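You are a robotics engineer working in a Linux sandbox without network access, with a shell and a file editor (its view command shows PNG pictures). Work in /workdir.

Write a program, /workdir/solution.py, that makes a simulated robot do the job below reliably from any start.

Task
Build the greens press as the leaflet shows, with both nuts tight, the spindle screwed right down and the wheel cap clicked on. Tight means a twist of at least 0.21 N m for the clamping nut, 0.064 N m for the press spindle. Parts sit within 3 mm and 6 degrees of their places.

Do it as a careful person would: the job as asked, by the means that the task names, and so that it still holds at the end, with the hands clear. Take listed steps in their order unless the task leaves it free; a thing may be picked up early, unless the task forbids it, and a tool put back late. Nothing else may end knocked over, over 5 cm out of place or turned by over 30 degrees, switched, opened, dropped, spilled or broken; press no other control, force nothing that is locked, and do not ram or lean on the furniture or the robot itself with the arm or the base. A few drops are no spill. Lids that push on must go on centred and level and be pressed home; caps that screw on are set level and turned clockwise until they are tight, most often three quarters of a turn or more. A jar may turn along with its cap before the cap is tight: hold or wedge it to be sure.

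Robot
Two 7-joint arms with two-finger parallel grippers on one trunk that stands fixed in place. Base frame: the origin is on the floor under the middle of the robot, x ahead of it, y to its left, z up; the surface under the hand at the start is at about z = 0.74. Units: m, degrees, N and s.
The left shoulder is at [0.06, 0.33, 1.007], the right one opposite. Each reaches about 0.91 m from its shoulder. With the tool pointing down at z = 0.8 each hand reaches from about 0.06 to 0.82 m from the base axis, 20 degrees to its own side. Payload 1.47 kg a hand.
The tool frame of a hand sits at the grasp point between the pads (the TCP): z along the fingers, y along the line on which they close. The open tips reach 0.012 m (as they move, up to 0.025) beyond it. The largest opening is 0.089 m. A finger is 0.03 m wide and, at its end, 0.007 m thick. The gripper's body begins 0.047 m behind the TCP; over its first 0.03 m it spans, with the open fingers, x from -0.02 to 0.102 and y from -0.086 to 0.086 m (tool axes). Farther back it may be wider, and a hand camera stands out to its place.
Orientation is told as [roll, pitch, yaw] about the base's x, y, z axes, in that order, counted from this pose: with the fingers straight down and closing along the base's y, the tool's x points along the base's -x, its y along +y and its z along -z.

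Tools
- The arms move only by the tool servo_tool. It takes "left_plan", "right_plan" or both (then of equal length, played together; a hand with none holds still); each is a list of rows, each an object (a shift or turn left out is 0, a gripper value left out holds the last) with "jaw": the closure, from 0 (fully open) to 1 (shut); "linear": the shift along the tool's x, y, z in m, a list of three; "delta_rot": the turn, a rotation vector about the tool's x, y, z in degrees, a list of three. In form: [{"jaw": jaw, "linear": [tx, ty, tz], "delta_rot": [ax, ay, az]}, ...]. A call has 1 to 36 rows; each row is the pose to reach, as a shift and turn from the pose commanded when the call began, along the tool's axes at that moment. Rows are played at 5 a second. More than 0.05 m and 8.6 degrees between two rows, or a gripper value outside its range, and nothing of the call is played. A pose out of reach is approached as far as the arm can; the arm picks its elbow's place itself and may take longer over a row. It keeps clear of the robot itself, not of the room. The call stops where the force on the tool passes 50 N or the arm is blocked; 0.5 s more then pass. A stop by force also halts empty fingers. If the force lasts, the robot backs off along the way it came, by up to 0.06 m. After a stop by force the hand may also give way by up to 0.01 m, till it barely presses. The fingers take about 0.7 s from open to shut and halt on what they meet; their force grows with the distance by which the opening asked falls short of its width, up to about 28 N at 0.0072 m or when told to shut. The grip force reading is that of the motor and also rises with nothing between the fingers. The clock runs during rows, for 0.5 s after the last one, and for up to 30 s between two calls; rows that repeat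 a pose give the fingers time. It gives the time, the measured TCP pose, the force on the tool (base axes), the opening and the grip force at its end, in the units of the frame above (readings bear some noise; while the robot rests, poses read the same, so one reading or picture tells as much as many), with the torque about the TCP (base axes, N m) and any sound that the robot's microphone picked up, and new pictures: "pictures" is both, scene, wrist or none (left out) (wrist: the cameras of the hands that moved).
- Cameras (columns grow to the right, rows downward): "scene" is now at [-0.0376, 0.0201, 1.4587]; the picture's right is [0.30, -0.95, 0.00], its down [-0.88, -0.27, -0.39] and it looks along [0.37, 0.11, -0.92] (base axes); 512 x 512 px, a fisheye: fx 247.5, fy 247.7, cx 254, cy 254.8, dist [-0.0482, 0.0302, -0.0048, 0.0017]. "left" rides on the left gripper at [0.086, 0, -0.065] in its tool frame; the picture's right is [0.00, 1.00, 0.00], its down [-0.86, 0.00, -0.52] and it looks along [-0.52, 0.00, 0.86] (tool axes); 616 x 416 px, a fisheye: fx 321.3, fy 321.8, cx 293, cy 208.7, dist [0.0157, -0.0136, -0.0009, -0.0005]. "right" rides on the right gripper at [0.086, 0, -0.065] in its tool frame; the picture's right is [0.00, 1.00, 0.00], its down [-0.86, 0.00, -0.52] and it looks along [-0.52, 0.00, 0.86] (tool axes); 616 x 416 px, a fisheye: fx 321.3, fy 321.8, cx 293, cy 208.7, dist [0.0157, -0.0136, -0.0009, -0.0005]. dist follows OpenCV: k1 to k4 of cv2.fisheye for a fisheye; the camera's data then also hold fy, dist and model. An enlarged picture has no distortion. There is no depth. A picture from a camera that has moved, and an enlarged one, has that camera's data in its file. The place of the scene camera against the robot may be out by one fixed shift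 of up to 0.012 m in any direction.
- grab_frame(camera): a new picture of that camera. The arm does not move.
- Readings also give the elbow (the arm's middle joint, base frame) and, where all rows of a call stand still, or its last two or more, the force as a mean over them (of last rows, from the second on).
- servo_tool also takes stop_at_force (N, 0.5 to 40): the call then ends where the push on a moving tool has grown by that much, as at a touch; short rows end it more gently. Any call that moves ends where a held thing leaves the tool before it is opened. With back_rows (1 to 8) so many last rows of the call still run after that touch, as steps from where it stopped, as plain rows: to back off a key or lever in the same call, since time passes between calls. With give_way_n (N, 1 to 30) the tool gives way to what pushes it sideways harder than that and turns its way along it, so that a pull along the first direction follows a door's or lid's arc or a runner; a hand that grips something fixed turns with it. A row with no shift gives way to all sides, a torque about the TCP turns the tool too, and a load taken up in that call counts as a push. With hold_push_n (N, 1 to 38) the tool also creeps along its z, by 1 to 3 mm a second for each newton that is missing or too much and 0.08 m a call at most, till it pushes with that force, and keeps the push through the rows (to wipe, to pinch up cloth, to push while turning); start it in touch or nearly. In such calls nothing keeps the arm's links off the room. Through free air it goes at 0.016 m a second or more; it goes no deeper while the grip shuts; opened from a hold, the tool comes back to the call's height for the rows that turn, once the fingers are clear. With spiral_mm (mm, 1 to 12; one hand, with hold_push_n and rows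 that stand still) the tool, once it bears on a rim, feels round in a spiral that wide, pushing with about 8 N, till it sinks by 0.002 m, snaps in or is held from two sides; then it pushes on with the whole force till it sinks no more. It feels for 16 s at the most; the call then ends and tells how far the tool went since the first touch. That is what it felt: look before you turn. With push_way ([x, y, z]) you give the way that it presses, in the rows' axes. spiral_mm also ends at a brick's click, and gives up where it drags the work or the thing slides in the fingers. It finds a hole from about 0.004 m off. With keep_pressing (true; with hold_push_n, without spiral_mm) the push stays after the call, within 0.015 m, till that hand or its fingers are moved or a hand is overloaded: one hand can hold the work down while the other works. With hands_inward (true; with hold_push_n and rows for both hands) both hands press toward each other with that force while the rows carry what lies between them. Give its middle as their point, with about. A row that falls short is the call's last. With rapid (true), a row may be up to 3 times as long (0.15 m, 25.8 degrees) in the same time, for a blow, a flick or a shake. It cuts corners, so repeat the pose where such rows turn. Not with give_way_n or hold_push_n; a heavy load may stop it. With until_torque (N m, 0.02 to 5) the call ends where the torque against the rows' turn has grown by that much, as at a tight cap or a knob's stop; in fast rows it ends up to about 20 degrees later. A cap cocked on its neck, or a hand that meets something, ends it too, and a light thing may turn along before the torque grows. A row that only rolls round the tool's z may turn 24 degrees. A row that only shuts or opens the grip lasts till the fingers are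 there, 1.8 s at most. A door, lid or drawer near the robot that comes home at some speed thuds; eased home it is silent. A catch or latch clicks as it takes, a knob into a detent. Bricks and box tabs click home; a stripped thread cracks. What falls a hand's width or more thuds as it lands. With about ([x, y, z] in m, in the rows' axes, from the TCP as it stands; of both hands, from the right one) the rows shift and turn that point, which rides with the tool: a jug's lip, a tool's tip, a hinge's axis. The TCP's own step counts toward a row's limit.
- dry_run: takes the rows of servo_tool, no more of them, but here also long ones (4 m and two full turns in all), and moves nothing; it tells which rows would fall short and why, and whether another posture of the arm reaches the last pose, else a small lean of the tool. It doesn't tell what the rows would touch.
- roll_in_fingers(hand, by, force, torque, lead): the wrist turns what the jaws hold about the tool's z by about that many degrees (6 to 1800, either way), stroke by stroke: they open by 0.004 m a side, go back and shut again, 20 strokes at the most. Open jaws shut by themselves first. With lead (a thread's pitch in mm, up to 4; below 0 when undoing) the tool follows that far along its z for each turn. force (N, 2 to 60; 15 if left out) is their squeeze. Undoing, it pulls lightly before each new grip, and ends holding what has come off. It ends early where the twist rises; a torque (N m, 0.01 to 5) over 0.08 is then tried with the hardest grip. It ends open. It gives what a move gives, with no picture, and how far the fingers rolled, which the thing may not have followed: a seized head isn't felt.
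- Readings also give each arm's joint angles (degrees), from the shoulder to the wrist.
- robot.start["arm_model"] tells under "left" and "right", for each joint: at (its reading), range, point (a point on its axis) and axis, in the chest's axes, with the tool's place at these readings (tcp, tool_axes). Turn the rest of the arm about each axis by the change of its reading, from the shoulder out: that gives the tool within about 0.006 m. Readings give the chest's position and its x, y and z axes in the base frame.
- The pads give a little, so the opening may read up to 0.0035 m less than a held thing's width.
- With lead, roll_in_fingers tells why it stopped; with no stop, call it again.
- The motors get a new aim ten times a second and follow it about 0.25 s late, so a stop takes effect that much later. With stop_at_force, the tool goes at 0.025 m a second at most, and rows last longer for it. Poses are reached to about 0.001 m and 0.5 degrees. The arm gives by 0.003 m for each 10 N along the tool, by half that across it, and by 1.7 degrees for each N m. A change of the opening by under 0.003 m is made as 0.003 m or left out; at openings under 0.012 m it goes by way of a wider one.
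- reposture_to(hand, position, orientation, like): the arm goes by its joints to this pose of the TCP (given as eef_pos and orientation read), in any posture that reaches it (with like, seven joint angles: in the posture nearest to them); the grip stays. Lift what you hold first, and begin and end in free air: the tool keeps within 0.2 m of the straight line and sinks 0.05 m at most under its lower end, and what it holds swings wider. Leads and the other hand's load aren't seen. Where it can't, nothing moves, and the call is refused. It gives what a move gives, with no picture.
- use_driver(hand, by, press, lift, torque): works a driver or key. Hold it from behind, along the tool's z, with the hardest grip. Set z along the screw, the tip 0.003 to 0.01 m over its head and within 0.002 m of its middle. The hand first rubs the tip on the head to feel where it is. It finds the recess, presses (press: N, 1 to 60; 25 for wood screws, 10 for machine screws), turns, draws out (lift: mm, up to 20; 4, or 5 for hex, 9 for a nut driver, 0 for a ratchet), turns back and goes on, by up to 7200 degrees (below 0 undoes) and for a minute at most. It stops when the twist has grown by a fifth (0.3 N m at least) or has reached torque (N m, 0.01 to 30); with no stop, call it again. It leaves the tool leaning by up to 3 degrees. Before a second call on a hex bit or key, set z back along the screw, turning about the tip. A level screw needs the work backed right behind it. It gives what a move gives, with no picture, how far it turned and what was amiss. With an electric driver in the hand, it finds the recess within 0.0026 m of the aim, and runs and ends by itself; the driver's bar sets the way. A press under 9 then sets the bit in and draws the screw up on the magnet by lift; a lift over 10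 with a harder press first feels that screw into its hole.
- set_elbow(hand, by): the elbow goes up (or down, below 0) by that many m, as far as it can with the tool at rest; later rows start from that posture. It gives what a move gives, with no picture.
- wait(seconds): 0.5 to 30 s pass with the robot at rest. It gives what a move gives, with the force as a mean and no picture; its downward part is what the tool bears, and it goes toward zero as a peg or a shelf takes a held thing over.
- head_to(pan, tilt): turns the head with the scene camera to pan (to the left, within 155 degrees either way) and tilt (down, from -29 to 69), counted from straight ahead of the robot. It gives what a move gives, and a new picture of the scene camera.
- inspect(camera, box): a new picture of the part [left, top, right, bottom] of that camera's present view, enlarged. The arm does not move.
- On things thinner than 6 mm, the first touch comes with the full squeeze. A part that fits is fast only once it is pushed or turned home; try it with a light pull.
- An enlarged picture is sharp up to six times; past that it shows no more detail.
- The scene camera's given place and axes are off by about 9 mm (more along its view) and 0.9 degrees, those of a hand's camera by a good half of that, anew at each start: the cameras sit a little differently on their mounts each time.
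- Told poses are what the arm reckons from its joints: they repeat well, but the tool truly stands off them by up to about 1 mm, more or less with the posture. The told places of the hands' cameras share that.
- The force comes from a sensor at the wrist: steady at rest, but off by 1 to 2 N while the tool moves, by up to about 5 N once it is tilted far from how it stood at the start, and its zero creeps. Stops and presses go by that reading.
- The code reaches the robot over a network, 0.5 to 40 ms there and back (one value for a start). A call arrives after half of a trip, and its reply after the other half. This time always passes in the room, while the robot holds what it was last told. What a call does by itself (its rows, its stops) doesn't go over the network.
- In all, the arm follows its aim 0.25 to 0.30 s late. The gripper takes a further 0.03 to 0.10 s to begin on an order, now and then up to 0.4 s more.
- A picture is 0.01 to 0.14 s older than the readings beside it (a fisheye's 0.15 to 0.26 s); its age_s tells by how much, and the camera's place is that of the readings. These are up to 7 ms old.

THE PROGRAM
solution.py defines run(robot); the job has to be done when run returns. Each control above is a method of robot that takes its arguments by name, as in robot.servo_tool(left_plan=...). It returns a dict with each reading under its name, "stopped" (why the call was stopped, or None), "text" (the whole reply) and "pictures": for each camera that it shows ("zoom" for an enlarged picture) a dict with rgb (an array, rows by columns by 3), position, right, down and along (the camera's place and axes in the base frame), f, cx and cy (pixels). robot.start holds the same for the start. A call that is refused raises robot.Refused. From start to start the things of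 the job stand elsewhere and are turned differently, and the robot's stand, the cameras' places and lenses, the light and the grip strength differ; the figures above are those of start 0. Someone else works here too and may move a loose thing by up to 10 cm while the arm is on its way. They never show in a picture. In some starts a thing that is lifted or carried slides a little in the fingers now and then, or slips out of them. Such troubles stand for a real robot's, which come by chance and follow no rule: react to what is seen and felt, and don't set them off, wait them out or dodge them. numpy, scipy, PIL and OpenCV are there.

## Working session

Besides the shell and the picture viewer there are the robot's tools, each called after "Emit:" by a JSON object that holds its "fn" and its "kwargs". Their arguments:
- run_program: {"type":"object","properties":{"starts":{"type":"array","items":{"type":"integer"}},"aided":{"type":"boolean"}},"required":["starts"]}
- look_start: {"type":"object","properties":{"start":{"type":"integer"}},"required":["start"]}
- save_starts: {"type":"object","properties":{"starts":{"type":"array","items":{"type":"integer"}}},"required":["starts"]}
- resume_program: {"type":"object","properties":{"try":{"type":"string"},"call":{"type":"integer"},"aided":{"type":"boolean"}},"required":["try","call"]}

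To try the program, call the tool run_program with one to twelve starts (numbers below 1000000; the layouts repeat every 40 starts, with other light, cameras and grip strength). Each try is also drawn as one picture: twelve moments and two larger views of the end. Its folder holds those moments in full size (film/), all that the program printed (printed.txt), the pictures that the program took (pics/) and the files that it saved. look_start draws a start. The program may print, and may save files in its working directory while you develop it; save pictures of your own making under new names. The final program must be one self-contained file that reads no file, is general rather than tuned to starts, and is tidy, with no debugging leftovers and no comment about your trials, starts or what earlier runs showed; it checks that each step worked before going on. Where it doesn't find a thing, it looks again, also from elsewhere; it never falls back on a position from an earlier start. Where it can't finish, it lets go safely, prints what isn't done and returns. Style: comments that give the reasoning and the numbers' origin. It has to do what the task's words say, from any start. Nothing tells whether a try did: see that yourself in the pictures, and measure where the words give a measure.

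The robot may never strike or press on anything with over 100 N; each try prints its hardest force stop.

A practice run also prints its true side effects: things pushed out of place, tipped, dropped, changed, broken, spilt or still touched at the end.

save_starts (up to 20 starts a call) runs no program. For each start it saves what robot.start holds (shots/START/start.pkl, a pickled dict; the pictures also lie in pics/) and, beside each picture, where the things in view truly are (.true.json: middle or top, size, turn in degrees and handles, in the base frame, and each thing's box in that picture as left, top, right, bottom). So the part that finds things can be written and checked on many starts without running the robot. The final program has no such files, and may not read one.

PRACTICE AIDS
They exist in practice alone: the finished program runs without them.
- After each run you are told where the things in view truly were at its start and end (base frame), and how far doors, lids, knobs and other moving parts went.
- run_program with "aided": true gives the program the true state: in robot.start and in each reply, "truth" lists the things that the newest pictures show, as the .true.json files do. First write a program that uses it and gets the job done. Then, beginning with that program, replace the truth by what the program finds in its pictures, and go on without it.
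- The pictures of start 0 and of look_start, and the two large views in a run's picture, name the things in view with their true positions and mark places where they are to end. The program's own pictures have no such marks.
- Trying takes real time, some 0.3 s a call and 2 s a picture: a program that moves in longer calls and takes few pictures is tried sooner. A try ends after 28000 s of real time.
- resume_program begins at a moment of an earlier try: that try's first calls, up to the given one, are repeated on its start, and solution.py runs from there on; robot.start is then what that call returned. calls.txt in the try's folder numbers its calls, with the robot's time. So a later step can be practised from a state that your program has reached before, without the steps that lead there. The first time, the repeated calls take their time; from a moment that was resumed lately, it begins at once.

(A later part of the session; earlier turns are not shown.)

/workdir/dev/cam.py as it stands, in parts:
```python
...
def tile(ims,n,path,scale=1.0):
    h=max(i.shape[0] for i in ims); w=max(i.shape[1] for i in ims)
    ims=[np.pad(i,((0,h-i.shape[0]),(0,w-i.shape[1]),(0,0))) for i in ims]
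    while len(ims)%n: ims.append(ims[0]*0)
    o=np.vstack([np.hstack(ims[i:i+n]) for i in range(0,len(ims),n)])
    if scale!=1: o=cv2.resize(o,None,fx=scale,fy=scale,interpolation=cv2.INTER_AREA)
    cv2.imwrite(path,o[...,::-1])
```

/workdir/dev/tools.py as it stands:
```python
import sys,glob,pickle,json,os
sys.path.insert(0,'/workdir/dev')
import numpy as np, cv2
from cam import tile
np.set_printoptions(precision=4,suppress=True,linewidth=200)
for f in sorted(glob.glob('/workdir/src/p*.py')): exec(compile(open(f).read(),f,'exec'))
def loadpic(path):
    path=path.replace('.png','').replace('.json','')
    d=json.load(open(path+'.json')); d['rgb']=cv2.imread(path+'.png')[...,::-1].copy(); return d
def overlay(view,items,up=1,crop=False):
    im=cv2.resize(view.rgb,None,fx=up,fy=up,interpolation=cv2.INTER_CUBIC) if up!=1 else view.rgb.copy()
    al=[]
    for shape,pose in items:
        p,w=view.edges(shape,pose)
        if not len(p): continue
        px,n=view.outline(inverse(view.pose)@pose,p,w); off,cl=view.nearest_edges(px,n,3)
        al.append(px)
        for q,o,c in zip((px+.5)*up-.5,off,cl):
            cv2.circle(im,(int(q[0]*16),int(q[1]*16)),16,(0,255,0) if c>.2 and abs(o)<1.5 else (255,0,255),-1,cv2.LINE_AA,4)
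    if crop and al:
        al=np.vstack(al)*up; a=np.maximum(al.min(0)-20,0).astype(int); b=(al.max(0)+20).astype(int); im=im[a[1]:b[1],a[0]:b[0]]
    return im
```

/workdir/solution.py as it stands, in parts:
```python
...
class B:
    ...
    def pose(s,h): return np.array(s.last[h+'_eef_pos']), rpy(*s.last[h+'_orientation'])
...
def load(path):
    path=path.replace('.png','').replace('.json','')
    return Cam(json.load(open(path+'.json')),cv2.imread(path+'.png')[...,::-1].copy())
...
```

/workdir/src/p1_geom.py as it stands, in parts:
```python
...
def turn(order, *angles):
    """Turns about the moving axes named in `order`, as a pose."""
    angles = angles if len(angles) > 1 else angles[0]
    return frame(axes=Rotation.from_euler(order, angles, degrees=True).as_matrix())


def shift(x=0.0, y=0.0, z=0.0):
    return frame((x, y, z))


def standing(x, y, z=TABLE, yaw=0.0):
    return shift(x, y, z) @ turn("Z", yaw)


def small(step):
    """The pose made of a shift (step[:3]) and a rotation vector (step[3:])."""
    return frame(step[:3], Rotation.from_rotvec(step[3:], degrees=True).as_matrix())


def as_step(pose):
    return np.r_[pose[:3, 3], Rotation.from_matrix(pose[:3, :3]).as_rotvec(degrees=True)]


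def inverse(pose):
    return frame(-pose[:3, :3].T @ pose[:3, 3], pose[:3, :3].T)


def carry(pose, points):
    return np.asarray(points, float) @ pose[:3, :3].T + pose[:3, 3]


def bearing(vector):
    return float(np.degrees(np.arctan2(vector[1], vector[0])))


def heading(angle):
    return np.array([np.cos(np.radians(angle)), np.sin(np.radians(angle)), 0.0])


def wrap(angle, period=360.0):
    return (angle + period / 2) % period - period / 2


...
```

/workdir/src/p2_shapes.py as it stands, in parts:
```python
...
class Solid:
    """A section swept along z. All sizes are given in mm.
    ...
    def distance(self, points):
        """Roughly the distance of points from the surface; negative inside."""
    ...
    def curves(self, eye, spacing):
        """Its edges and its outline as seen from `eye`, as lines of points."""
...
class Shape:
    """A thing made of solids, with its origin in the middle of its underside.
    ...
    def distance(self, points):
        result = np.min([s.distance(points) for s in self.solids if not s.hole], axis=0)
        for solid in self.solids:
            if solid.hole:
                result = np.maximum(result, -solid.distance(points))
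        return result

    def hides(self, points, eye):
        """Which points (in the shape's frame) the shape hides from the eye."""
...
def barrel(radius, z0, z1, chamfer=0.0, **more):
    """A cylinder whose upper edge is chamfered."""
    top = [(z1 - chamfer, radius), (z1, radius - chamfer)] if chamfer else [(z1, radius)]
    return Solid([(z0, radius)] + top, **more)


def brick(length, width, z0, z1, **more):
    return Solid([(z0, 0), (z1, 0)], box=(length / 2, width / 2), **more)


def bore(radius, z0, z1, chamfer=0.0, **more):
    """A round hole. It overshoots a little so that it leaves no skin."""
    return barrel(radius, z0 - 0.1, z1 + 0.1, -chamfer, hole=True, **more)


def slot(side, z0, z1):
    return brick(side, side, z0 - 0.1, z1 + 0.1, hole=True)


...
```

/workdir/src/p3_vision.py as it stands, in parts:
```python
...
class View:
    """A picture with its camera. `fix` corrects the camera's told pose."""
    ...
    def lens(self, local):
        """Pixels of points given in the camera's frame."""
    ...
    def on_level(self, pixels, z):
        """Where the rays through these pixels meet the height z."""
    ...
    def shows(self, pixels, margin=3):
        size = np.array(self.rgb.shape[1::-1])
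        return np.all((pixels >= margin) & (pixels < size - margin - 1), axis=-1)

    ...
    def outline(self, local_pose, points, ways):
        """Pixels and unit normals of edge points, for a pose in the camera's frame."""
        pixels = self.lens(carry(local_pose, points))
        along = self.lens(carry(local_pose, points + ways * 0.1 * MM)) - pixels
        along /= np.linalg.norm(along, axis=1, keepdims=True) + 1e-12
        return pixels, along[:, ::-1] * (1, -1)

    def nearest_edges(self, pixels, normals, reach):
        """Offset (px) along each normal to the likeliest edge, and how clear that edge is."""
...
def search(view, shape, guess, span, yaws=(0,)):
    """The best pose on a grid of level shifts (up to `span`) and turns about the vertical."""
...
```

View /tmp/a.png

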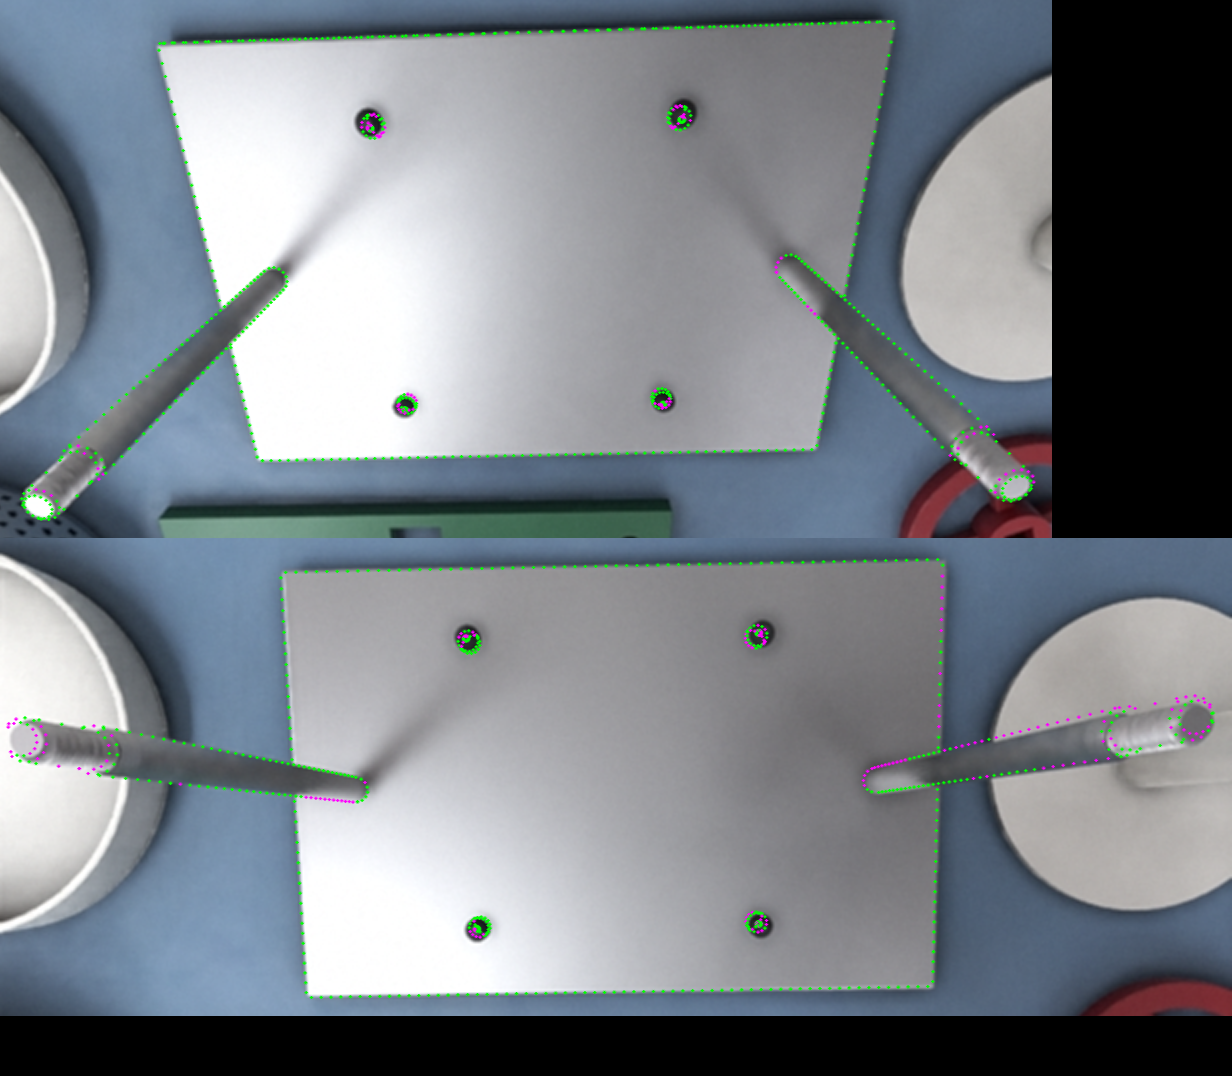

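```bash
cd /workdir/src; cat > p5_arm.py <<'E'
# --------------------------------------------------------------------------
# The arms
# --------------------------------------------------------------------------

OPEN = 0.089            # the largest opening
SHOULDER = {"left": np.array([0.06, 0.33, 1.007]), "right": np.array([0.06, -0.33, 1.007])}
FLIP = turn("X", 180)   # from upright axes to those of a tool that points down


class Trouble(Exception):
    """A step went wrong; it may be tried again."""


def hand_pose(position, camera_way, tilt=0.0, roll=0.0):
    """A tool pose, told by the bearing from the fingers to the hand camera.

    A positive tilt swings the fingers toward that bearing, which lifts the camera."""
    return shift(*position) @ turn("ZYX", camera_way, -tilt, roll) @ FLIP


def tip_length(opening):
    """How far the fingertips reach beyond the TCP; they swing on 55 mm links."""
    return float(np.sqrt(0.055 ** 2 - (opening / 2 - 0.009) ** 2) - 0.0305)


class Arm:
    def __init__(self, robot, side):
        self.robot, self.side, self.shoulder = robot, side, SHOULDER[side]
        self.read(robot.start)
        self.aim = self.pose.copy()             # the commanded pose, which rows count from
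        self.lens = View(robot.start["pictures"][side])
        self.mount = inverse(self.pose) @ self.lens.told
        self.fix = np.eye(4)                    # from the told camera pose to the true one
        self.load = None                        # (shape, its pose in the tool's frame)

    def read(self, reply):
        roll, pitch, yaw = reply[self.side + "_orientation"]
        self.pose = (shift(*reply[self.side + "_eef_pos"]) @ turn("ZYX", yaw, pitch, roll)
                     @ turn("Y", 180))
        self.width = reply[self.side + "_width"]
        self.force = np.array(reply[self.side + "_contact_force"])
        self.moment = np.array(reply[self.side + "_moment"])
        self.reply = reply
        return reply["stopped"]

    # ---- reach

    def wrist(self, pose):
        """The wrist's centre: 247 mm behind the TCP and 76 mm aside (from the arm model)."""
        along = pose[:3, 2]
        flange = pose[:3, 3] - 0.247 * along
        aside = self.shoulder - flange - along * np.dot(self.shoulder - flange, along)
        return flange + 0.076 * aside / (np.linalg.norm(aside) + 1e-9)

    def stretch(self, pose):
        return float(np.linalg.norm(self.wrist(pose) - self.shoulder))

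    def outward(self, point):
        return bearing(np.asarray(point) - self.shoulder)

    def angles(self, pose):
        """Camera bearing, tilt and roll. The last joint is at mid range with the
        camera pointing outward, so the bearing is counted from there."""
        way, tilt, roll = Rotation.from_matrix((pose @ FLIP)[:3, :3]).as_euler("ZYX", degrees=True)
        middle = self.outward(pose[:3, 3])
        return np.array([middle + wrap(way - middle), -tilt, roll])

    def line(self, start, end, step=0.035):
        """Rows from one pose to another; a row may be 50 mm and 8.6 degrees long."""
        a, b = self.angles(start), self.angles(end)
        count = int(max(1, np.ceil(np.linalg.norm(end[:3, 3] - start[:3, 3]) / step),
                        np.ceil(np.abs(b - a).sum() / 8)))
        return [hand_pose(start[:3, 3] + (end[:3, 3] - start[:3, 3]) * i / count,
                          *(a + (b - a) * i / count)) for i in range(1, count + 1)]

    # ---- moving

    def play(self, poses, opening=None, **options):
        """Run through these poses. Returns why the arm stopped early, if it did."""
        for first in range(0, len(poses), 21):      # 21 rows turn by less than half a circle
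            part = poses[first:first + 21]
            steps = [as_step(inverse(self.aim) @ pose) for pose in part]
            rows = [{"linear": s[:3].tolist(), "delta_rot": s[3:].tolist()} for s in steps]
            if opening is not None:
                rows[0]["jaw"] = float(np.clip(1 - opening / OPEN, 0, 1))
            stopped = self.read(self.robot.servo_tool(**{self.side + "_plan": rows}, **options))
            self.aim = part[-1].copy()
            miss = as_step(inverse(self.aim) @ self.pose)
            if stopped or np.linalg.norm(miss[:3]) > 2.5 * MM or np.linalg.norm(miss[3:]) > 1.2:
                self.aim = self.pose.copy()
            if stopped:
                return stopped
        return None

    def move(self, target, step=0.035, **options):
        rows = self.line(self.aim, target, step)
        return self.play(rows + rows[-1:], **options)

    # ---- seeing

    def picture(self):
        return View(self.robot.grab_frame(camera=self.side)["pictures"][self.side], self.fix)

    def close_up(self, points):
        """An enlarged picture that takes in these points, as far as the camera sees them."""
        self.lens.pose = self.pose @ self.mount @ self.fix
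        pixels = self.lens.pixels(points)
        size = np.array(self.lens.rgb.shape[1::-1])
        low, high = np.clip(pixels.min(0), 0, size), np.clip(pixels.max(0), 0, size)
        # A sixfold enlargement is the most that adds detail.
        half = np.clip((high - low).max() / 2, size[0] / 12, size[1] / 2)
        middle = np.clip((low + high) / 2, half, size - half)
        box = [int(v) for v in np.r_[middle - half, middle + half]]
        return View(self.robot.inspect(camera=self.side, box=box)["pictures"]["zoom"], self.fix)


def hull(shape, pose, margin=0.0):
    """Points that enclose a shape."""
    if shape.period == 180:
        x, y = shape.solids[0].box + margin
        ring = np.array([(x, y, 0), (-x, y, 0), (-x, -y, 0), (x, -y, 0)])
    else:
        ring = np.array([heading(a) for a in range(0, 360, 30)]) * (shape.radius + margin)
    return carry(pose, np.vstack([ring, ring + (0, 0, shape.height)]))


E
cd ..; cat > dev/mk.sh <<'E'
#!/bin/bash
# builds solution.py from the parts, plus an optional harness
cd /workdir; cat src/p*.py "$@" > solution.py; python3 -m py_compile solution.py
E
chmod +x dev/mk.sh
cat > dev/h_dims.py <<'E'
import pickle
def run(robot):
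    L,R=Arm(robot,'left'),Arm(robot,'right'); log=[]
    T={}
    for t in robot.start['truth']: T.setdefault(t['name'],[]).append(standing(*t['centre'][:2],t['foot_top_z'][0],t['yaw']))
    raw=robot.inspect
    def insp(**k):
        r=raw(**k); log[-1]['pic']=r['pictures']['zoom']; return r
    robot.inspect=insp
    def shots(a,shape,pose,h,ways,tilts=None,back=0.02):
        out=a.outward(pose[:3,3])
        for i,w in enumerate(ways):
            t=tilts[i] if tilts else 0
            tgt=hand_pose(pose[:3,3]*(1,1,0)+(0,0,h)+back*heading(out+w),out+w,t)
            if i==0:
                up=shift(z=max(0,.99-a.aim[2,3]))@a.aim; a.move(up); a.move(shift(z=max(0,.99-h))@tgt)
            s=a.move(tgt); a.play([a.aim])
            log.append(dict(name=shape.name,guess=pose,hand=a.side,tool=a.pose)); print(shape.name,s,a.stretch(tgt),a.reply[a.side+'_joint angles'])
            a.close_up(hull(shape,pose,.008))
    def home(a):
        a.move(shift(z=max(0,1.0-a.aim[2,3]))@a.aim); a.move(hand_pose((.3,.55 if a.side=='left' else -.5,1.05),90 if a.side=='left' else -90))
    R.move(hand_pose((.3,-.5,1.05),-90)) if R.angles(R.aim)[0]<0 else print('!!',R.angles(R.aim))
    shots(L,STAND,T['press stand'][0],1.0,[100,10,-80],back=0)
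    shots(L,BEAM,T['cross beam'][0],.88,[120,20,-60],back=0)
    shots(L,CUP,T['strainer cup'][0],.88,[100,0,-100])
    shots(L,DISH,T['drip dish'][0],.9,[100,0,-100])
    shots(L,TRIVET,T['cross trivet'][0],.86,[100,0,-100])
    shots(L,SLEEVE,T['long sleeve'][0],.93,[140,70,0],[0,0,25])
    log[-1]['x']=1
    shots(L,RACK,T['long sleeve'][0],.93,[140,70,0],[0,0,25])
    home(L)
    shots(R,PLATE,T['press plate'][0],.9,[-140,-60,0])
    shots(R,WHEEL,T['hand wheel'][0],.83,[-120,0,100])
    for sh,n in ((NUT,'clamping nut'),(SPACER,'short spacer'),(WASHER,'thick washer'),(BUSH,'square bush')):
        p=sorted(T[n],key=lambda p:p[0,3])[0]
        shots(R,sh,p,.815,[-120,0,100],[0,0,-12],back=0)
    v=R.lens=View(robot.start['pictures']['right'])
    for sh,uv,z in ((CAP,(491-322,233-0),.75),(BLOCK,(552-322,108),.784),(SPINDLE,(554-322,149),.752)):
        v=View(robot.start['pictures']['right'])
        p=standing(*v.on_level((615-uv[0]/.7,415-uv[1]/.7),z)[:2]); print(sh.name,p[:3,3])
        if sh is SPINDLE: sh=Shape('press spindle',0,barrel(45,0,28))
        shots(R,sh,p,.815 if sh is CAP else .85,[-120,0,100],[0,0,-12],back=0)
    pickle.dump(log,open('log.pkl','wb'))
    # how far can the arm stretch
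    R.move(shift(z=.15)@R.aim)
    for t,z in ((0,.95),(0,.8),(45,.8)):
      R.move(hand_pose((.55,-.45,.95),0,t))
      for x in np.arange(.72,.96,.005):
        p=hand_pose((x,-.33,z),0,t)
        if not .632<R.stretch(p)<.655: continue
        s=as_step(inverse(R.aim)@p)
        print(t,z,round(x,3),round(R.stretch(p),4),robot.dry_run(right_plan=[{'linear':s[:3].tolist(),'delta_rot':s[3:].tolist()}])['text'])
E
dev/mk.sh dev/h_dims.py; python3 - <<'E'
exec(open('/workdir/dev/tools.py').read())
for s in range(40):
    S=pickle.load(open(f'/workdir/shots/{s}/start.pkl','rb'))
    class Rb: start=S
    L,R=Arm(Rb,'left'),Arm(Rb,'right')
    print(s,[(round(a.angles(a.pose)[0]-a.outward(a.pose[:3,3])),S[a.side+'_joint angles'][6]) for a in (L,R)],end='; ')
E
```

```text
0 [(-139, -139.8), (168, -139.1)]; 1 [(-162, -156.0), (145, -141.4)]; 2 [(-142, -141.9), (159, -139.0)]; 3 [(-145, -145.3), (167, -138.9)]; 4 [(-154, -146.5), (161, -140.4)]; 5 [(-157, -153.6), (158, -139.4)]; 6 [(-156, -153.0), (165, -139.2)]; 7 [(-151, -150.1), (176, -152.1)]; 8 [(-161, -155.7), (173, -147.6)]; 9 [(-153, -149.4), (168, -135.6)]; 10 [(-147, -138.6), (165, -138.9)]; 11 [(-152, -150.9), (-176, -159.1)]; 12 [(-150, -149.7), (168, -138.4)]; 13 [(-146, -142.4), (170, -150.3)]; 14 [(-151, -150.3), (-174, 159.5)]; 15 [(-150, -150.5), (169, -139.1)]; 16 [(-149, -143.7), (155, -141.3)]; 17 [(-155, -152.2), (162, -138.8)]; 18 [(-147, -146.5), (-174, 152.4)]; 19 [(-144, -142.8), (-173, 156.5)]; 20 [(-153, -151.5), (166, -139.0)]; 21 [(-164, -162.2), (146, -138.1)]; 22 [(-147, -138.6), (177, -152.3)]; 23 [(-149, -148.9), (163, -139.0)]; 24 [(-161, -136.2), (150, -150.1)]; 25 [(-165, -143.3), (144, -142.2)]; 26 [(-155, -152.5), (154, -142.0)]; 27 [(-154, -147.7), (155, -141.5)]; 28 [(-150, -149.9),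 (180, -146.4)]; 29 [(-151, -150.7), (168, -139.1)]; 30 [(-157, -153.5), (159, -139.6)]; 31 [(-156, -153.1), (169, -146.7)]; 32 [(-157, -153.6), (155, -140.9)]; 33 [(-145, -141.8), (178, -147.2)]; 34 [(-156, -146.6), (151, -150.6)]; 35 [(-163, -156.7), (162, -139.5)]; 36 [(-154, -151.7), (163, -138.5)]; 37 [(-162, -158.8), (152, -150.5)]; 38 [(-163, -134.3), (154, -142.0)]; 39 [(-146, -138.5), (161, -139.8)]; 
```

```bash
cd /workdir; python3 - <<'E'
s=open('dev/h_dims.py').read()
s=s.replace("R.move(hand_pose((.3,-.5,1.05),-90)) if R.angles(R.aim)[0]<0 else print('!!',R.angles(R.aim))","R.move(hand_pose((.3,-.5,1.05),-90))")
open('dev/h_dims.py','w').write(s)
E
dev/mk.sh dev/h_dims.py
```

```text
(no output)
```

Emit:
{"fn": "run_program", "kwargs": {"starts": [13], "aided": true}}

```text
start 13: the program ran to its end; ended at 328 s after 212 calls; force stops 0; side effects: none; picture: runs/009_start13/film.png
truly, at the start (base frame, m): press stand middle [0.592, 0.15, 0.83], turned -93.0 degrees; drip dish middle [0.604, 0.386, 0.754], turned -94.0 degrees; cross trivet middle [0.473, 0.578, 0.746], turned -80.0 degrees; strainer cup middle [0.415, 0.38, 0.77], turned -85.0 degrees; press plate middle [0.607, -0.067, 0.777], turned -89.0 degrees; long sleeve middle [0.634, 0.591, 0.803], turned -79.0 degrees; cross beam middle [0.332, 0.116, 0.746], turned -86.0 degrees; short spacer middle [0.329, -0.208, 0.748], turned 22.0 degrees; thick washer middle [0.329, -0.071, 0.744], turned -164.0 degrees; long sleeve middle [0.645, 0.536, 0.803], turned -79.0 degrees; cross beam middle [0.421, 0.163, 0.746], turned -97.0 degrees; short spacer middle [0.791, -0.312, 0.748], turned 174.0 degrees; thick washer middle [0.656, -0.18, 0.744], turned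 -67.0 degrees; square bush middle [0.545, -0.188, 0.753], turned -119.0 degrees; hand wheel middle [0.458, -0.058, 0.749], turned -173.0 degrees; clamping nut middle [0.474, -0.21, 0.748], turned -95.0 degrees
truly, at the end (base frame, m): press stand middle [0.592, 0.15, 0.83], turned -93.0 degrees; drip dish middle [0.604, 0.386, 0.754], turned -94.0 degrees; cross trivet middle [0.473, 0.578, 0.746], turned -80.0 degrees; strainer cup middle [0.415, 0.38, 0.77], turned -85.0 degrees; press plate middle [0.607, -0.067, 0.777], turned -89.0 degrees; long sleeve middle [0.634, 0.591, 0.803], turned -79.0 degrees; cross beam middle [0.332, 0.116, 0.746], turned -86.0 degrees; short spacer middle [0.329, -0.208, 0.748], turned 22.0 degrees; thick washer middle [0.329, -0.071, 0.744], turned -164.0 degrees; long sleeve middle [0.645, 0.536, 0.803], turned -79.0 degrees; cross beam middle [0.421, 0.163, 0.746], turned -97.0 degrees; short spacer middle [0.791, -0.312, 0.748], turned 174.0 degrees; thick washer middle [0.656, -0.18, 0.744], turned -67.0 degrees; square bush middle [0.545, -0.188, 0.753], turned -119.0 degrees; hand wheel middle [0.458, -0.058, 0.749], turned -173.0 degrees; clamping nut middle [0.474, -0.21, 0.748], turned -95.0 degrees
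2380553112 [-103.1, 28.5, 121.5, 160.9, -38.0, 41.6, 27.7]
short spacer None 0.22047367419508054 [-87.5, 36.2, 114.5, 159.5, -58.8, 55.1, -49.8]
thick washer None 0.3024619995149112 [-101.1, 2.6, 144.8, 148.0, -2.9, 34.3, 122.2]
thick washer None 0.30246199951491115 [-98.2, 2.8, 141.7, 148.1, -3.0, 34.1, 2.1]
thick washer None 0.2960475615912441 [-86.1, 3.4, 133.9, 148.6, -25.5, 35.0, -75.0]
square bush None 0.4328686168622984 [-121.1, -26.2, 135.1, 118.7, 26.0, 45.1, 101.7]
square bush None 0.43286861686229844 [-134.6, -21.7, 149.8, 119.3, 15.8, 42.7, -11.0]
square bush None 0.4257703883714298 [-132.4, -20.8, 151.6, 121.3, -3.5, 39.1, -92.7]
wheel cap [ 0.42551387 -0.18033687  0.74      ]
wheel cap None 0.3236747722190319 [-119.5, -1.6, 141.9, 143.9, 1.7, 34.7, 118.7]
wheel cap None 0.32367477221903185 [-110.7, -1.9, 133.2, 143.8, 2.3, 34.8, -1.6]
wheel cap None 0.31711472510844124 [-102.7, -2.0, 129.2, 144.6, -19.1, 34.2, -79.6]
spindle block [ 0.62570173 -0.26985092  0.74      ]
spindle block None 0.5010399316855563 [-126.0, -43.3, 119.9, 99.5, 41.8, 62.8, 93.9]
spindle block None 0.5010399316855564 [-139.3, -32.8, 139.0, 101.0, 25.1, 55.9, -16.0]
spindle block None 0.4933048838801927 [-140.3, -29.5, 145.9, 104.4, 5.4, 49.0, -100.2]
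press spindle [ 0.56451901 -0.27293216  0.74      ]
press spindle None 0.44101728825428865 [-113.3, -34.7, 112.7, 115.5, 39.0, 56.4, 93.1]
press spindle None 0.44101728825428865 [-129.4, -22.4, 132.8, 116.9, 21.4, 49.4, -14.9]
press spindle None 0.4334427434088847 [-136.2, -18.1, 145.0, 119.5, -2.4, 44.1, -94.4]
0 0.95 0.74 0.6332 every row is in reach
0 0.95 0.745 0.638 every row is in reach
0 0.95 0.75 0.6427 every row is in reach
0 0.95 0.755 0.6475 every row is in reach
0 0.95 0.76 0.6523 right hand would fall short: row 1 (row 1: joint 1 at its end (1 is at the shoulder); short by 0.004 m and 0.0 degrees; no clear posture reaches the last pose from here; it does with the tool turned by [0.0, -15.0, 0.0] degrees about the base axes)
0 0.8 0.77 0.6353 every row is in reach
0 0.8 0.775 0.6403 every row is in reach
0 0.8 0.78 0.6452 every row is in reach
0 0.8 0.785 0.6502 every row is in reach
45 0.8 0.915 0.6325 every row is in reach
45 0.8 0.92 0.6374 every row is in reach
45 0.8 0.925 0.6424 every row is in reach
45 0.8 0.93 0.6474 every row is in reach
45 0.8 0.935 0.6523 right hand would fall short: row 1 (row 1: the arm is stretched; short by 0.004 m and 0.0 degrees; no clear posture reaches the last pose from here)
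```

```bash
cd /workdir; cat $(ls -d runs/* | tail -1)/printed.txt | cut -c1-200
```

```text
stand None 0.5416943937118178 [29.5, 17.2, -12.9, 89.9, 4.1, 73.4, 97.3]
stand None 0.5416943937118177 [23.6, 16.9, -5.7, 90.0, 1.6, 73.2, 9.0]
stand None 0.5416943937118178 [14.5, 16.7, 4.9, 90.3, -1.5, 72.8, -78.9]
cross beam None 0.2955502397114097 [16.6, -18.1, 21.7, 149.5, 8.8, 47.5, 113.3]
cross beam None 0.2955502397114097 [30.1, -16.9, 8.1, 149.7, 3.3, 46.9, 17.8]
cross beam None 0.2955502397114098 [40.5, -16.8, -2.4, 149.6, -0.7, 47.0, -59.5]
strainer cup None 0.3042419850758948 [-14.3, -15.0, 3.1, 147.9, 1.3, 47.0, 95.9]
strainer cup None 0.32543596997894186 [-2.3, -10.2, -5.7, 143.4, -1.3, 46.9, 1.0]
strainer cup None 0.30424198507589495 [9.5, -15.4, -14.2, 148.0, -5.3, 46.9, -92.4]
drip dish None 0.48826031597607156 [-0.2, 17.7, -8.5, 105.8, 2.9, 56.8, 95.9]
drip dish None 0.5104488488885323 [-10.1, 21.9, 4.9, 99.6, -2.1, 58.5, 1.4]
drip dish None 0.4882603159760715 [-20.8, 18.5, 18.9, 105.7, -7.1, 56.9, -93.0]
cross trivet None 0.414903278006145 [-28.3, 9.7, -5.2, 124.0, 1.4, 46.5, 96.7]
cross trivet None 0.4373261595599783 [-39.0, 13.6, 8.4, 118.8, -2.8, 47.8, 2.1]
cross trivet None 0.414903278006145 [-46.0, 9.8, 17.8, 124.3, -4.3, 46.1, -94.3]
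long sleeve None 0.5655228139292076 [-25.3, 30.0, -0.5, 82.2, 0.3, 67.7, 138.7]
long sleeve None 0.586833519381916 [-32.5, 35.5, 9.2, 73.9, -5.6, 71.0, 71.4]
long sleeve None 0.49088467485465065 [-45.3, 22.8, 22.8, 104.6, -15.7, 29.9, 10.4]
sleeve rack None 0.5655228139292076 [-28.2, 30.1, 3.5, 82.1, -2.1, 67.9, 140.0]
sleeve rack None 0.586833519381916 [-36.4, 36.0, 15.0, 74.0, -9.3, 71.0, 73.3]
sleeve rack None 0.49088467485465065 [-49.7, 23.6, 27.8, 104.5, -20.3, 30.4, 13.5]
press plate None 0.5344236803506498 [11.6, 27.6, 15.9, 92.1, -8.3, 61.5, 144.0]
press plate None 0.5589997953640905 [2.8, 35.3, 28.9, 83.5, -18.0, 66.0, 69.1]
press plate None 0.5684510099351386 [-0.6, 39.9, 37.7, 79.6, -24.9, 69.0, 13.8]
hand wheel None 0.4025174527633085 [0.7, 14.2, 32.1, 126.5, -11.3, 41.9, 126.2]
hand wheel None 0.4317783748132414 [-11.8, 24.9, 48.9, 118.9, -25.8, 47.0, 18.2]
hand wheel None 0.40903279081530797 [-28.5, 33.9, 69.7, 122.7, -41.4, 52.3, -68.6]
clamping nut None 0.3592754218175041 [-110.1, -12.3, 126.7, 135.9, 16.0, 37.7, 108.1]
clamping nut None 0.3592754218175041 [-123.6, -9.6, 140.1, 136.1, 10.2, 37.0, -7.4]
clamping nut None 0.352506774111076 [-126.2, -8.5, 146.4, 137.3, -12.7, 35.1, -85.3]
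short spacer None 0.2261622380553112 [-123.0, 20.7, 143.5, 162.7, -21.0, 35.9, 135.2]
short spacer None 0.2261622380553112 [-103.1, 28.5, 121.5, 160.9, -38.0, 41.6, 27.7]
short spacer None 0.22047367419508054 [-87.5, 36.2, 114.5, 159.5, -58.8, 55.1, -49.8]
thick washer None 0.3024619995149112 [-101.1, 2.6, 144.8, 148.0, -2.9, 34.3, 122.2]
thick washer None 0.30246199951491115 [-98.2, 2.8, 141.7, 148.1, -3.0, 34.1, 2.1]
thick washer None 0.2960475615912441 [-86.1, 3.4, 133.9, 148.6, -25.5, 35.0, -75.0]
square bush None 0.4328686168622984 [-121.1, -26.2, 135.1, 118.7, 26.0, 45.1, 101.7]
square bush None 0.43286861686229844 [-134.6, -21.7, 149.8, 119.3, 15.8, 42.7, -11.0]
square bush None 0.4257703883714298 [-132.4, -20.8, 151.6, 121.3, -3.5, 39.1, -92.7]
wheel cap [ 0.42551387 -0.18033687  0.74      ]
wheel cap None 0.3236747722190319 [-119.5, -1.6, 141.9, 143.9, 1.7, 34.7, 118.7]
wheel cap None 0.32367477221903185 [-110.7, -1.9, 133.2, 143.8, 2.3, 34.8, -1.6]
wheel cap None 0.31711472510844124 [-102.7, -2.0, 129.2, 144.6, -19.1, 34.2, -79.6]
spindle block [ 0.62570173 -0.26985092  0.74      ]
spindle block None 0.5010399316855563 [-126.0, -43.3, 119.9, 99.5, 41.8, 62.8, 93.9]
spindle block None 0.5010399316855564 [-139.3, -32.8, 139.0, 101.0, 25.1, 55.9, -16.0]
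spindle block None 0.4933048838801927 [-140.3, -29.5, 145.9, 104.4, 5.4, 49.0, -100.2]
press spindle [ 0.56451901 -0.27293216  0.74      ]
press spindle None 0.44101728825428865 [-113.3, -34.7, 112.7, 115.5, 39.0, 56.4, 93.1]
press spindle None 0.44101728825428865 [-129.4, -22.4, 132.8, 116.9, 21.4, 49.4, -14.9]
press spindle None 0.4334427434088847 [-136.2, -18.1, 145.0, 119.5, -2.4, 44.1, -94.4]
0 0.95 0.74 0.6332 every row is in reach
0 0.95 0.745 0.638 every row is in reach
0 0.95 0.75 0.6427 every row is in reach
0 0.95 0.755 0.6475 every row is in reach
0 0.95 0.76 0.6523 right hand would fall short: row 1 (row 1: joint 1 at its end (1 is at the shoulder); short by 0.004 m and 0.0 degrees; no clear posture reaches the last pose from here; it does wit
0 0.8 0.77 0.6353 every row is in reach
0 0.8 0.775 0.6403 every row is in reach
0 0.8 0.78 0.6452 every row is in reach
0 0.8 0.785 0.6502 every row is in reach
45 0.8 0.915 0.6325 every row is in reach
45 0.8 0.92 0.6374 every row is in reach
45 0.8 0.925 0.6424 every row is in reach
45 0.8 0.93 0.6474 every row is in reach
45 0.8 0.935 0.6523 right hand would fall short: row 1 (row 1: the arm is stretched; short by 0.004 m and 0.0 degrees; no clear posture reaches the last pose from here)
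```

```bash
cd /workdir; cat > dev/dims.py <<'E'
exec(open('/workdir/dev/tools.py').read())
LOG=pickle.load(open('/workdir/runs/009_start13/log.pkl','rb'))
def raw(shape,eye,sp):
    cs=[c for s in shape.solids if s.drawn for c in s.curves(eye,sp)]
    return np.vstack([(c[1:]+c[:-1])/2 for c in cs]),np.vstack([np.diff(c,axis=0) for c in cs])
def joint(objs,fix,fixsig,reach=(1.5,1,.6,.4,.3),viewsig=(.0004,.05)):
    """objs: list of dict(make,dims,dsig,pose,psig,pics). Returns new fix; updates in place"""
    for stage in reach:
      for it in range(2):
        n=6; idx=[]
        for o in objs:
            o['i']=n; n+=6+len(o['dims'])+6*len(o['pics'])
        A=[];b=[]; sig=np.zeros(n); sig[:6]=fixsig; cur=np.zeros(n)
        for o in objs:
            i=o['i']; nd=len(o['dims']); sig[i:i+6]=o['psig']; sig[i+6:i+6+nd]=o['dsig']
            o.setdefault('dv',np.zeros((len(o['pics']),6)))
            sh=o['make'](*o['dims']); o['sup']=[]
            for k,v in enumerate(o['views']):
                j=i+6+nd+6*k; sig[j:j+6]=[viewsig[0]]*3+[viewsig[1]]*3; cur[j:j+6]=o['dv'][k]
                v.pose=v.told@small(o['dv'][k])@fix
                eye=carry(inverse(o['pose']),v.pose[:3,3]); sp=np.clip(sh.radius/25,.6*MM,2*MM)*1.00371
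                P,W=raw(sh,eye,sp); keep=(np.abs(sh.distance(P))<.3*MM)&~sh.hides(P,eye)&v.shows(v.pixels(carry(o['pose'],P)))
                P,W=P[keep],W[keep]; W/=np.linalg.norm(W,axis=1,keepdims=True)
                T=inverse(v.pose)@o['pose']; px,nn=v.outline(T,P,W); sc=v.focal[0]/np.linalg.norm(T[:3,3]); win=max(2,stage*MM*sc)
                off,cl=v.nearest_edges(px,nn,win); w=np.sqrt(cl)/(1+(2*off/win)**2)/win
                o['sup'].append(round(float(np.mean((cl>.2)&(np.abs(off)<max(1.2,.35*MM*sc)))),2))
                J=np.zeros((len(P),n))
                for a in range(6):
                    e=np.eye(6)[a]*(1e-6 if a<3 else 1e-3)
                    J[:,a]=J[:,j+a]=((v.lens(carry(inverse(small(e))@T,P))-px)*nn).sum(1)/e[a]
                    J[:,i+a]=((v.lens(carry(T@small(e),P))-px)*nn).sum(1)/e[a]
                for a in range(nd):
                    d=np.array(o['dims'],float); d[a]+=1e-5
                    P2,_=raw(o['make'](*d),eye,sp)
                    if len(P2)==len(keep): J[:,i+6+a]=((v.lens(carry(T,P2[keep]))-px)*nn).sum(1)/1e-5
                A.append(J*w[:,None]); b.append(off*w)
        fr=sig>0
        A=np.vstack(A)[:,fr]; A=np.vstack([A,np.diag(1/sig[fr])]); b=np.r_[np.concatenate(b),-cur[fr]/sig[fr]]
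        x=np.zeros(n); x[fr]=np.linalg.lstsq(A*sig[fr],b,rcond=None)[0]*sig[fr]
        fix=fix@small(x[:6])
        for o in objs:
            i=o['i']; nd=len(o['dims']); o['pose']=o['pose']@small(x[i:i+6]); o['dims']=np.array(o['dims'])+x[i+6:i+6+nd]; o['dv']+=x[i+6+nd:i+6+nd+6*len(o['pics'])].reshape(-1,6)
    return fix
def obj(name,make,dims,fix,dsig=1.0,yaw=True,span=.008,yaws=(0,),guess=None,zsig=0):
    pics=[l for l in LOG if l['name']==name]; views=[View(l['pic'],fix) for l in pics]; sh=make(*dims)
    g=pics[0]['guess'] if guess is None else guess
    p=search(views[0],sh,g,span,yaws); p,s=fit(views,sh,p,[.005,.005,0,0,0,3 if yaw else 0],3*MM)
    return dict(name=name,make=make,dims=dims,dsig=dsig,pose=p,psig=[.003,.003,zsig,0,0,2 if yaw else 0],pics=pics,views=views,guess=g)
def report(objs):
    for o in objs: print(o['name'],np.round(o['dims'],2),as_step(inverse(o['guess'])@o['pose']),o['sup'],np.abs(o['dv']).max(0))
def show(objs,path,n=3,k=(0,1,2),sc=1): tile([overlay(o['views'][i],[(o['make'](*o['dims']),o['pose'])]) for o in objs for i in k],n,path,sc)
E
cat > /tmp/d1.py <<'E'
exec(open('/workdir/dev/dims.py').read())
def stand(t,rx,r,zs,r2,px,pr,ph,ph2,c): return Shape('s',180,brick(260,170,0,t),*[Solid([(t,r),(zs,r),(zs+.5,r2),(181-c,r2),(181,r2-c)],at=(x,0)) for x in(-rx,rx)],*[Solid([(t,pr),(t+ph,pr),(t+ph2,1)],at=(x,y)) for x in(-px,px) for y in(-px,px)])
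V=[View(l['pic']) for l in LOG if l['name']=='stand']; g=LOG[0]['guess']; S=stand(10,105,5,162,4,57,4.5,2.5,8,.7)
ps=[fit([v],S,search(v,S,g,.015),[.01,.01,.01,1,1,2],4*MM)[0] for v in V]
from scipy.optimize import least_squares
pts=np.array([(x,y,z) for x in(-.1,.1) for y in(-.07,.07) for z in(0,.1)])
def res(x): return np.concatenate([(carry(inverse(v.told@small(x[:6]))@g@small([x[6],x[7],0,0,0,x[8]]),pts)-carry(inverse(v.pose)@p,pts)).ravel() for v,p in zip(V,ps)]+[x[3:6]/5000])*1000
x0=least_squares(res,np.zeros(9),x_scale=[1e-3]*3+[1]*3+[1e-3]*2+[1]).x; print(x0,res(x0).std())
fix=small(x0[:6])
O=[obj('stand',stand,[10,105,5,162,4,57,4.5,2.5,8,.7],fix),
obj('cross beam',lambda s,r,hx,t:Shape('b',180,brick(250,40,0,t),slot(s,0,t),*[bore(r,0,t,at=(x,0)) for x in(-hx,hx)]),[25,5.5,105,12],fix),
obj('cross trivet',lambda l,w,h1,h2:Shape('t',90,brick(l,w,0,h1),brick(w,l,0,h2)),[138,12,12,11],fix),
obj('drip dish',lambda r,ri,f,h,rb:Shape('t',0,Solid([(0,rb),(h,r)]),bore(ri,f,h)),[75,72,3,28,75],fix,yaw=False),
obj('strainer cup',lambda r,ri,f,h:Shape('t',0,barrel(r,0,h),bore(ri,f,h)),[68,65,3,60],fix,yaw=False),
obj('long sleeve',lambda r,ri,c,c2,h:Shape('t',0,barrel(r,0,h,c),bore(ri,0,h,c2)),[11,5.5,1,1,110],fix,yaw=False),
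]
fix=joint(O,fix,[.003]*3+[.5]*3); print(as_step(fix)); report(O); show(O,'/tmp/a.png',3,(1,))
pickle.dump(fix,open('/tmp/fixL13.pkl','wb'))
E
time python3 /tmp/d1.py
```

```text
[ 0.0037 -0.0031  0.0051  0.2948 -0.2143  0.0183  0.0007  0.0003 -0.0802] 2.0471210813466976
[ 0.0032 -0.0034  0.0059  0.307  -0.1003 -0.0553]
stand [ 11.68 105.25   4.99 161.31   4.09  57.83   4.97   2.03   4.34   0.89] [0.0006 0.0002 0.     0.     0.     0.0536] [0.93, 0.93, 0.91] [0.0001 0.0001 0.0003 0.0261 0.0314 0.01  ]
cross beam [ 25.66   5.85 104.59  13.47] [ 0.0019  0.0005  0.      0.      0.     -0.1489] [0.91, 0.84, 0.81] [0.0002 0.0002 0.0002 0.0123 0.0133 0.0261]
cross trivet [138.34  11.68  11.31  10.43] [0.0025 0.0018 0.     0.     0.     0.2148] [0.93, 0.58, 0.48] [0.0003 0.0006 0.0001 0.0315 0.0201 0.0158]
drip dish [74.87 71.89  3.29 27.45 74.81] [0.0028 0.0033 0.     0.     0.     0.    ] [0.5, 0.28, 0.29] [0.0001 0.0001 0.0001 0.0081 0.0033 0.002 ]
strainer cup [67.95 64.84  3.39 59.07] [0.0019 0.0029 0.     0.     0.     0.    ] [0.54, 0.32, 0.35] [0.0001 0.0001 0.0002 0.0113 0.0108 0.0037]
long sleeve [ 10.93   5.51   0.88   1.01 108.97] [0.0004 0.0005 0.     0.     0.     0.    ] [0.72, 0.72, 0.71] [0.0001 0.0002 0.0003 0.0166 0.0355 0.0217]
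real	0m3.696s
user	0m4.914s
sys	0m0.319s
```

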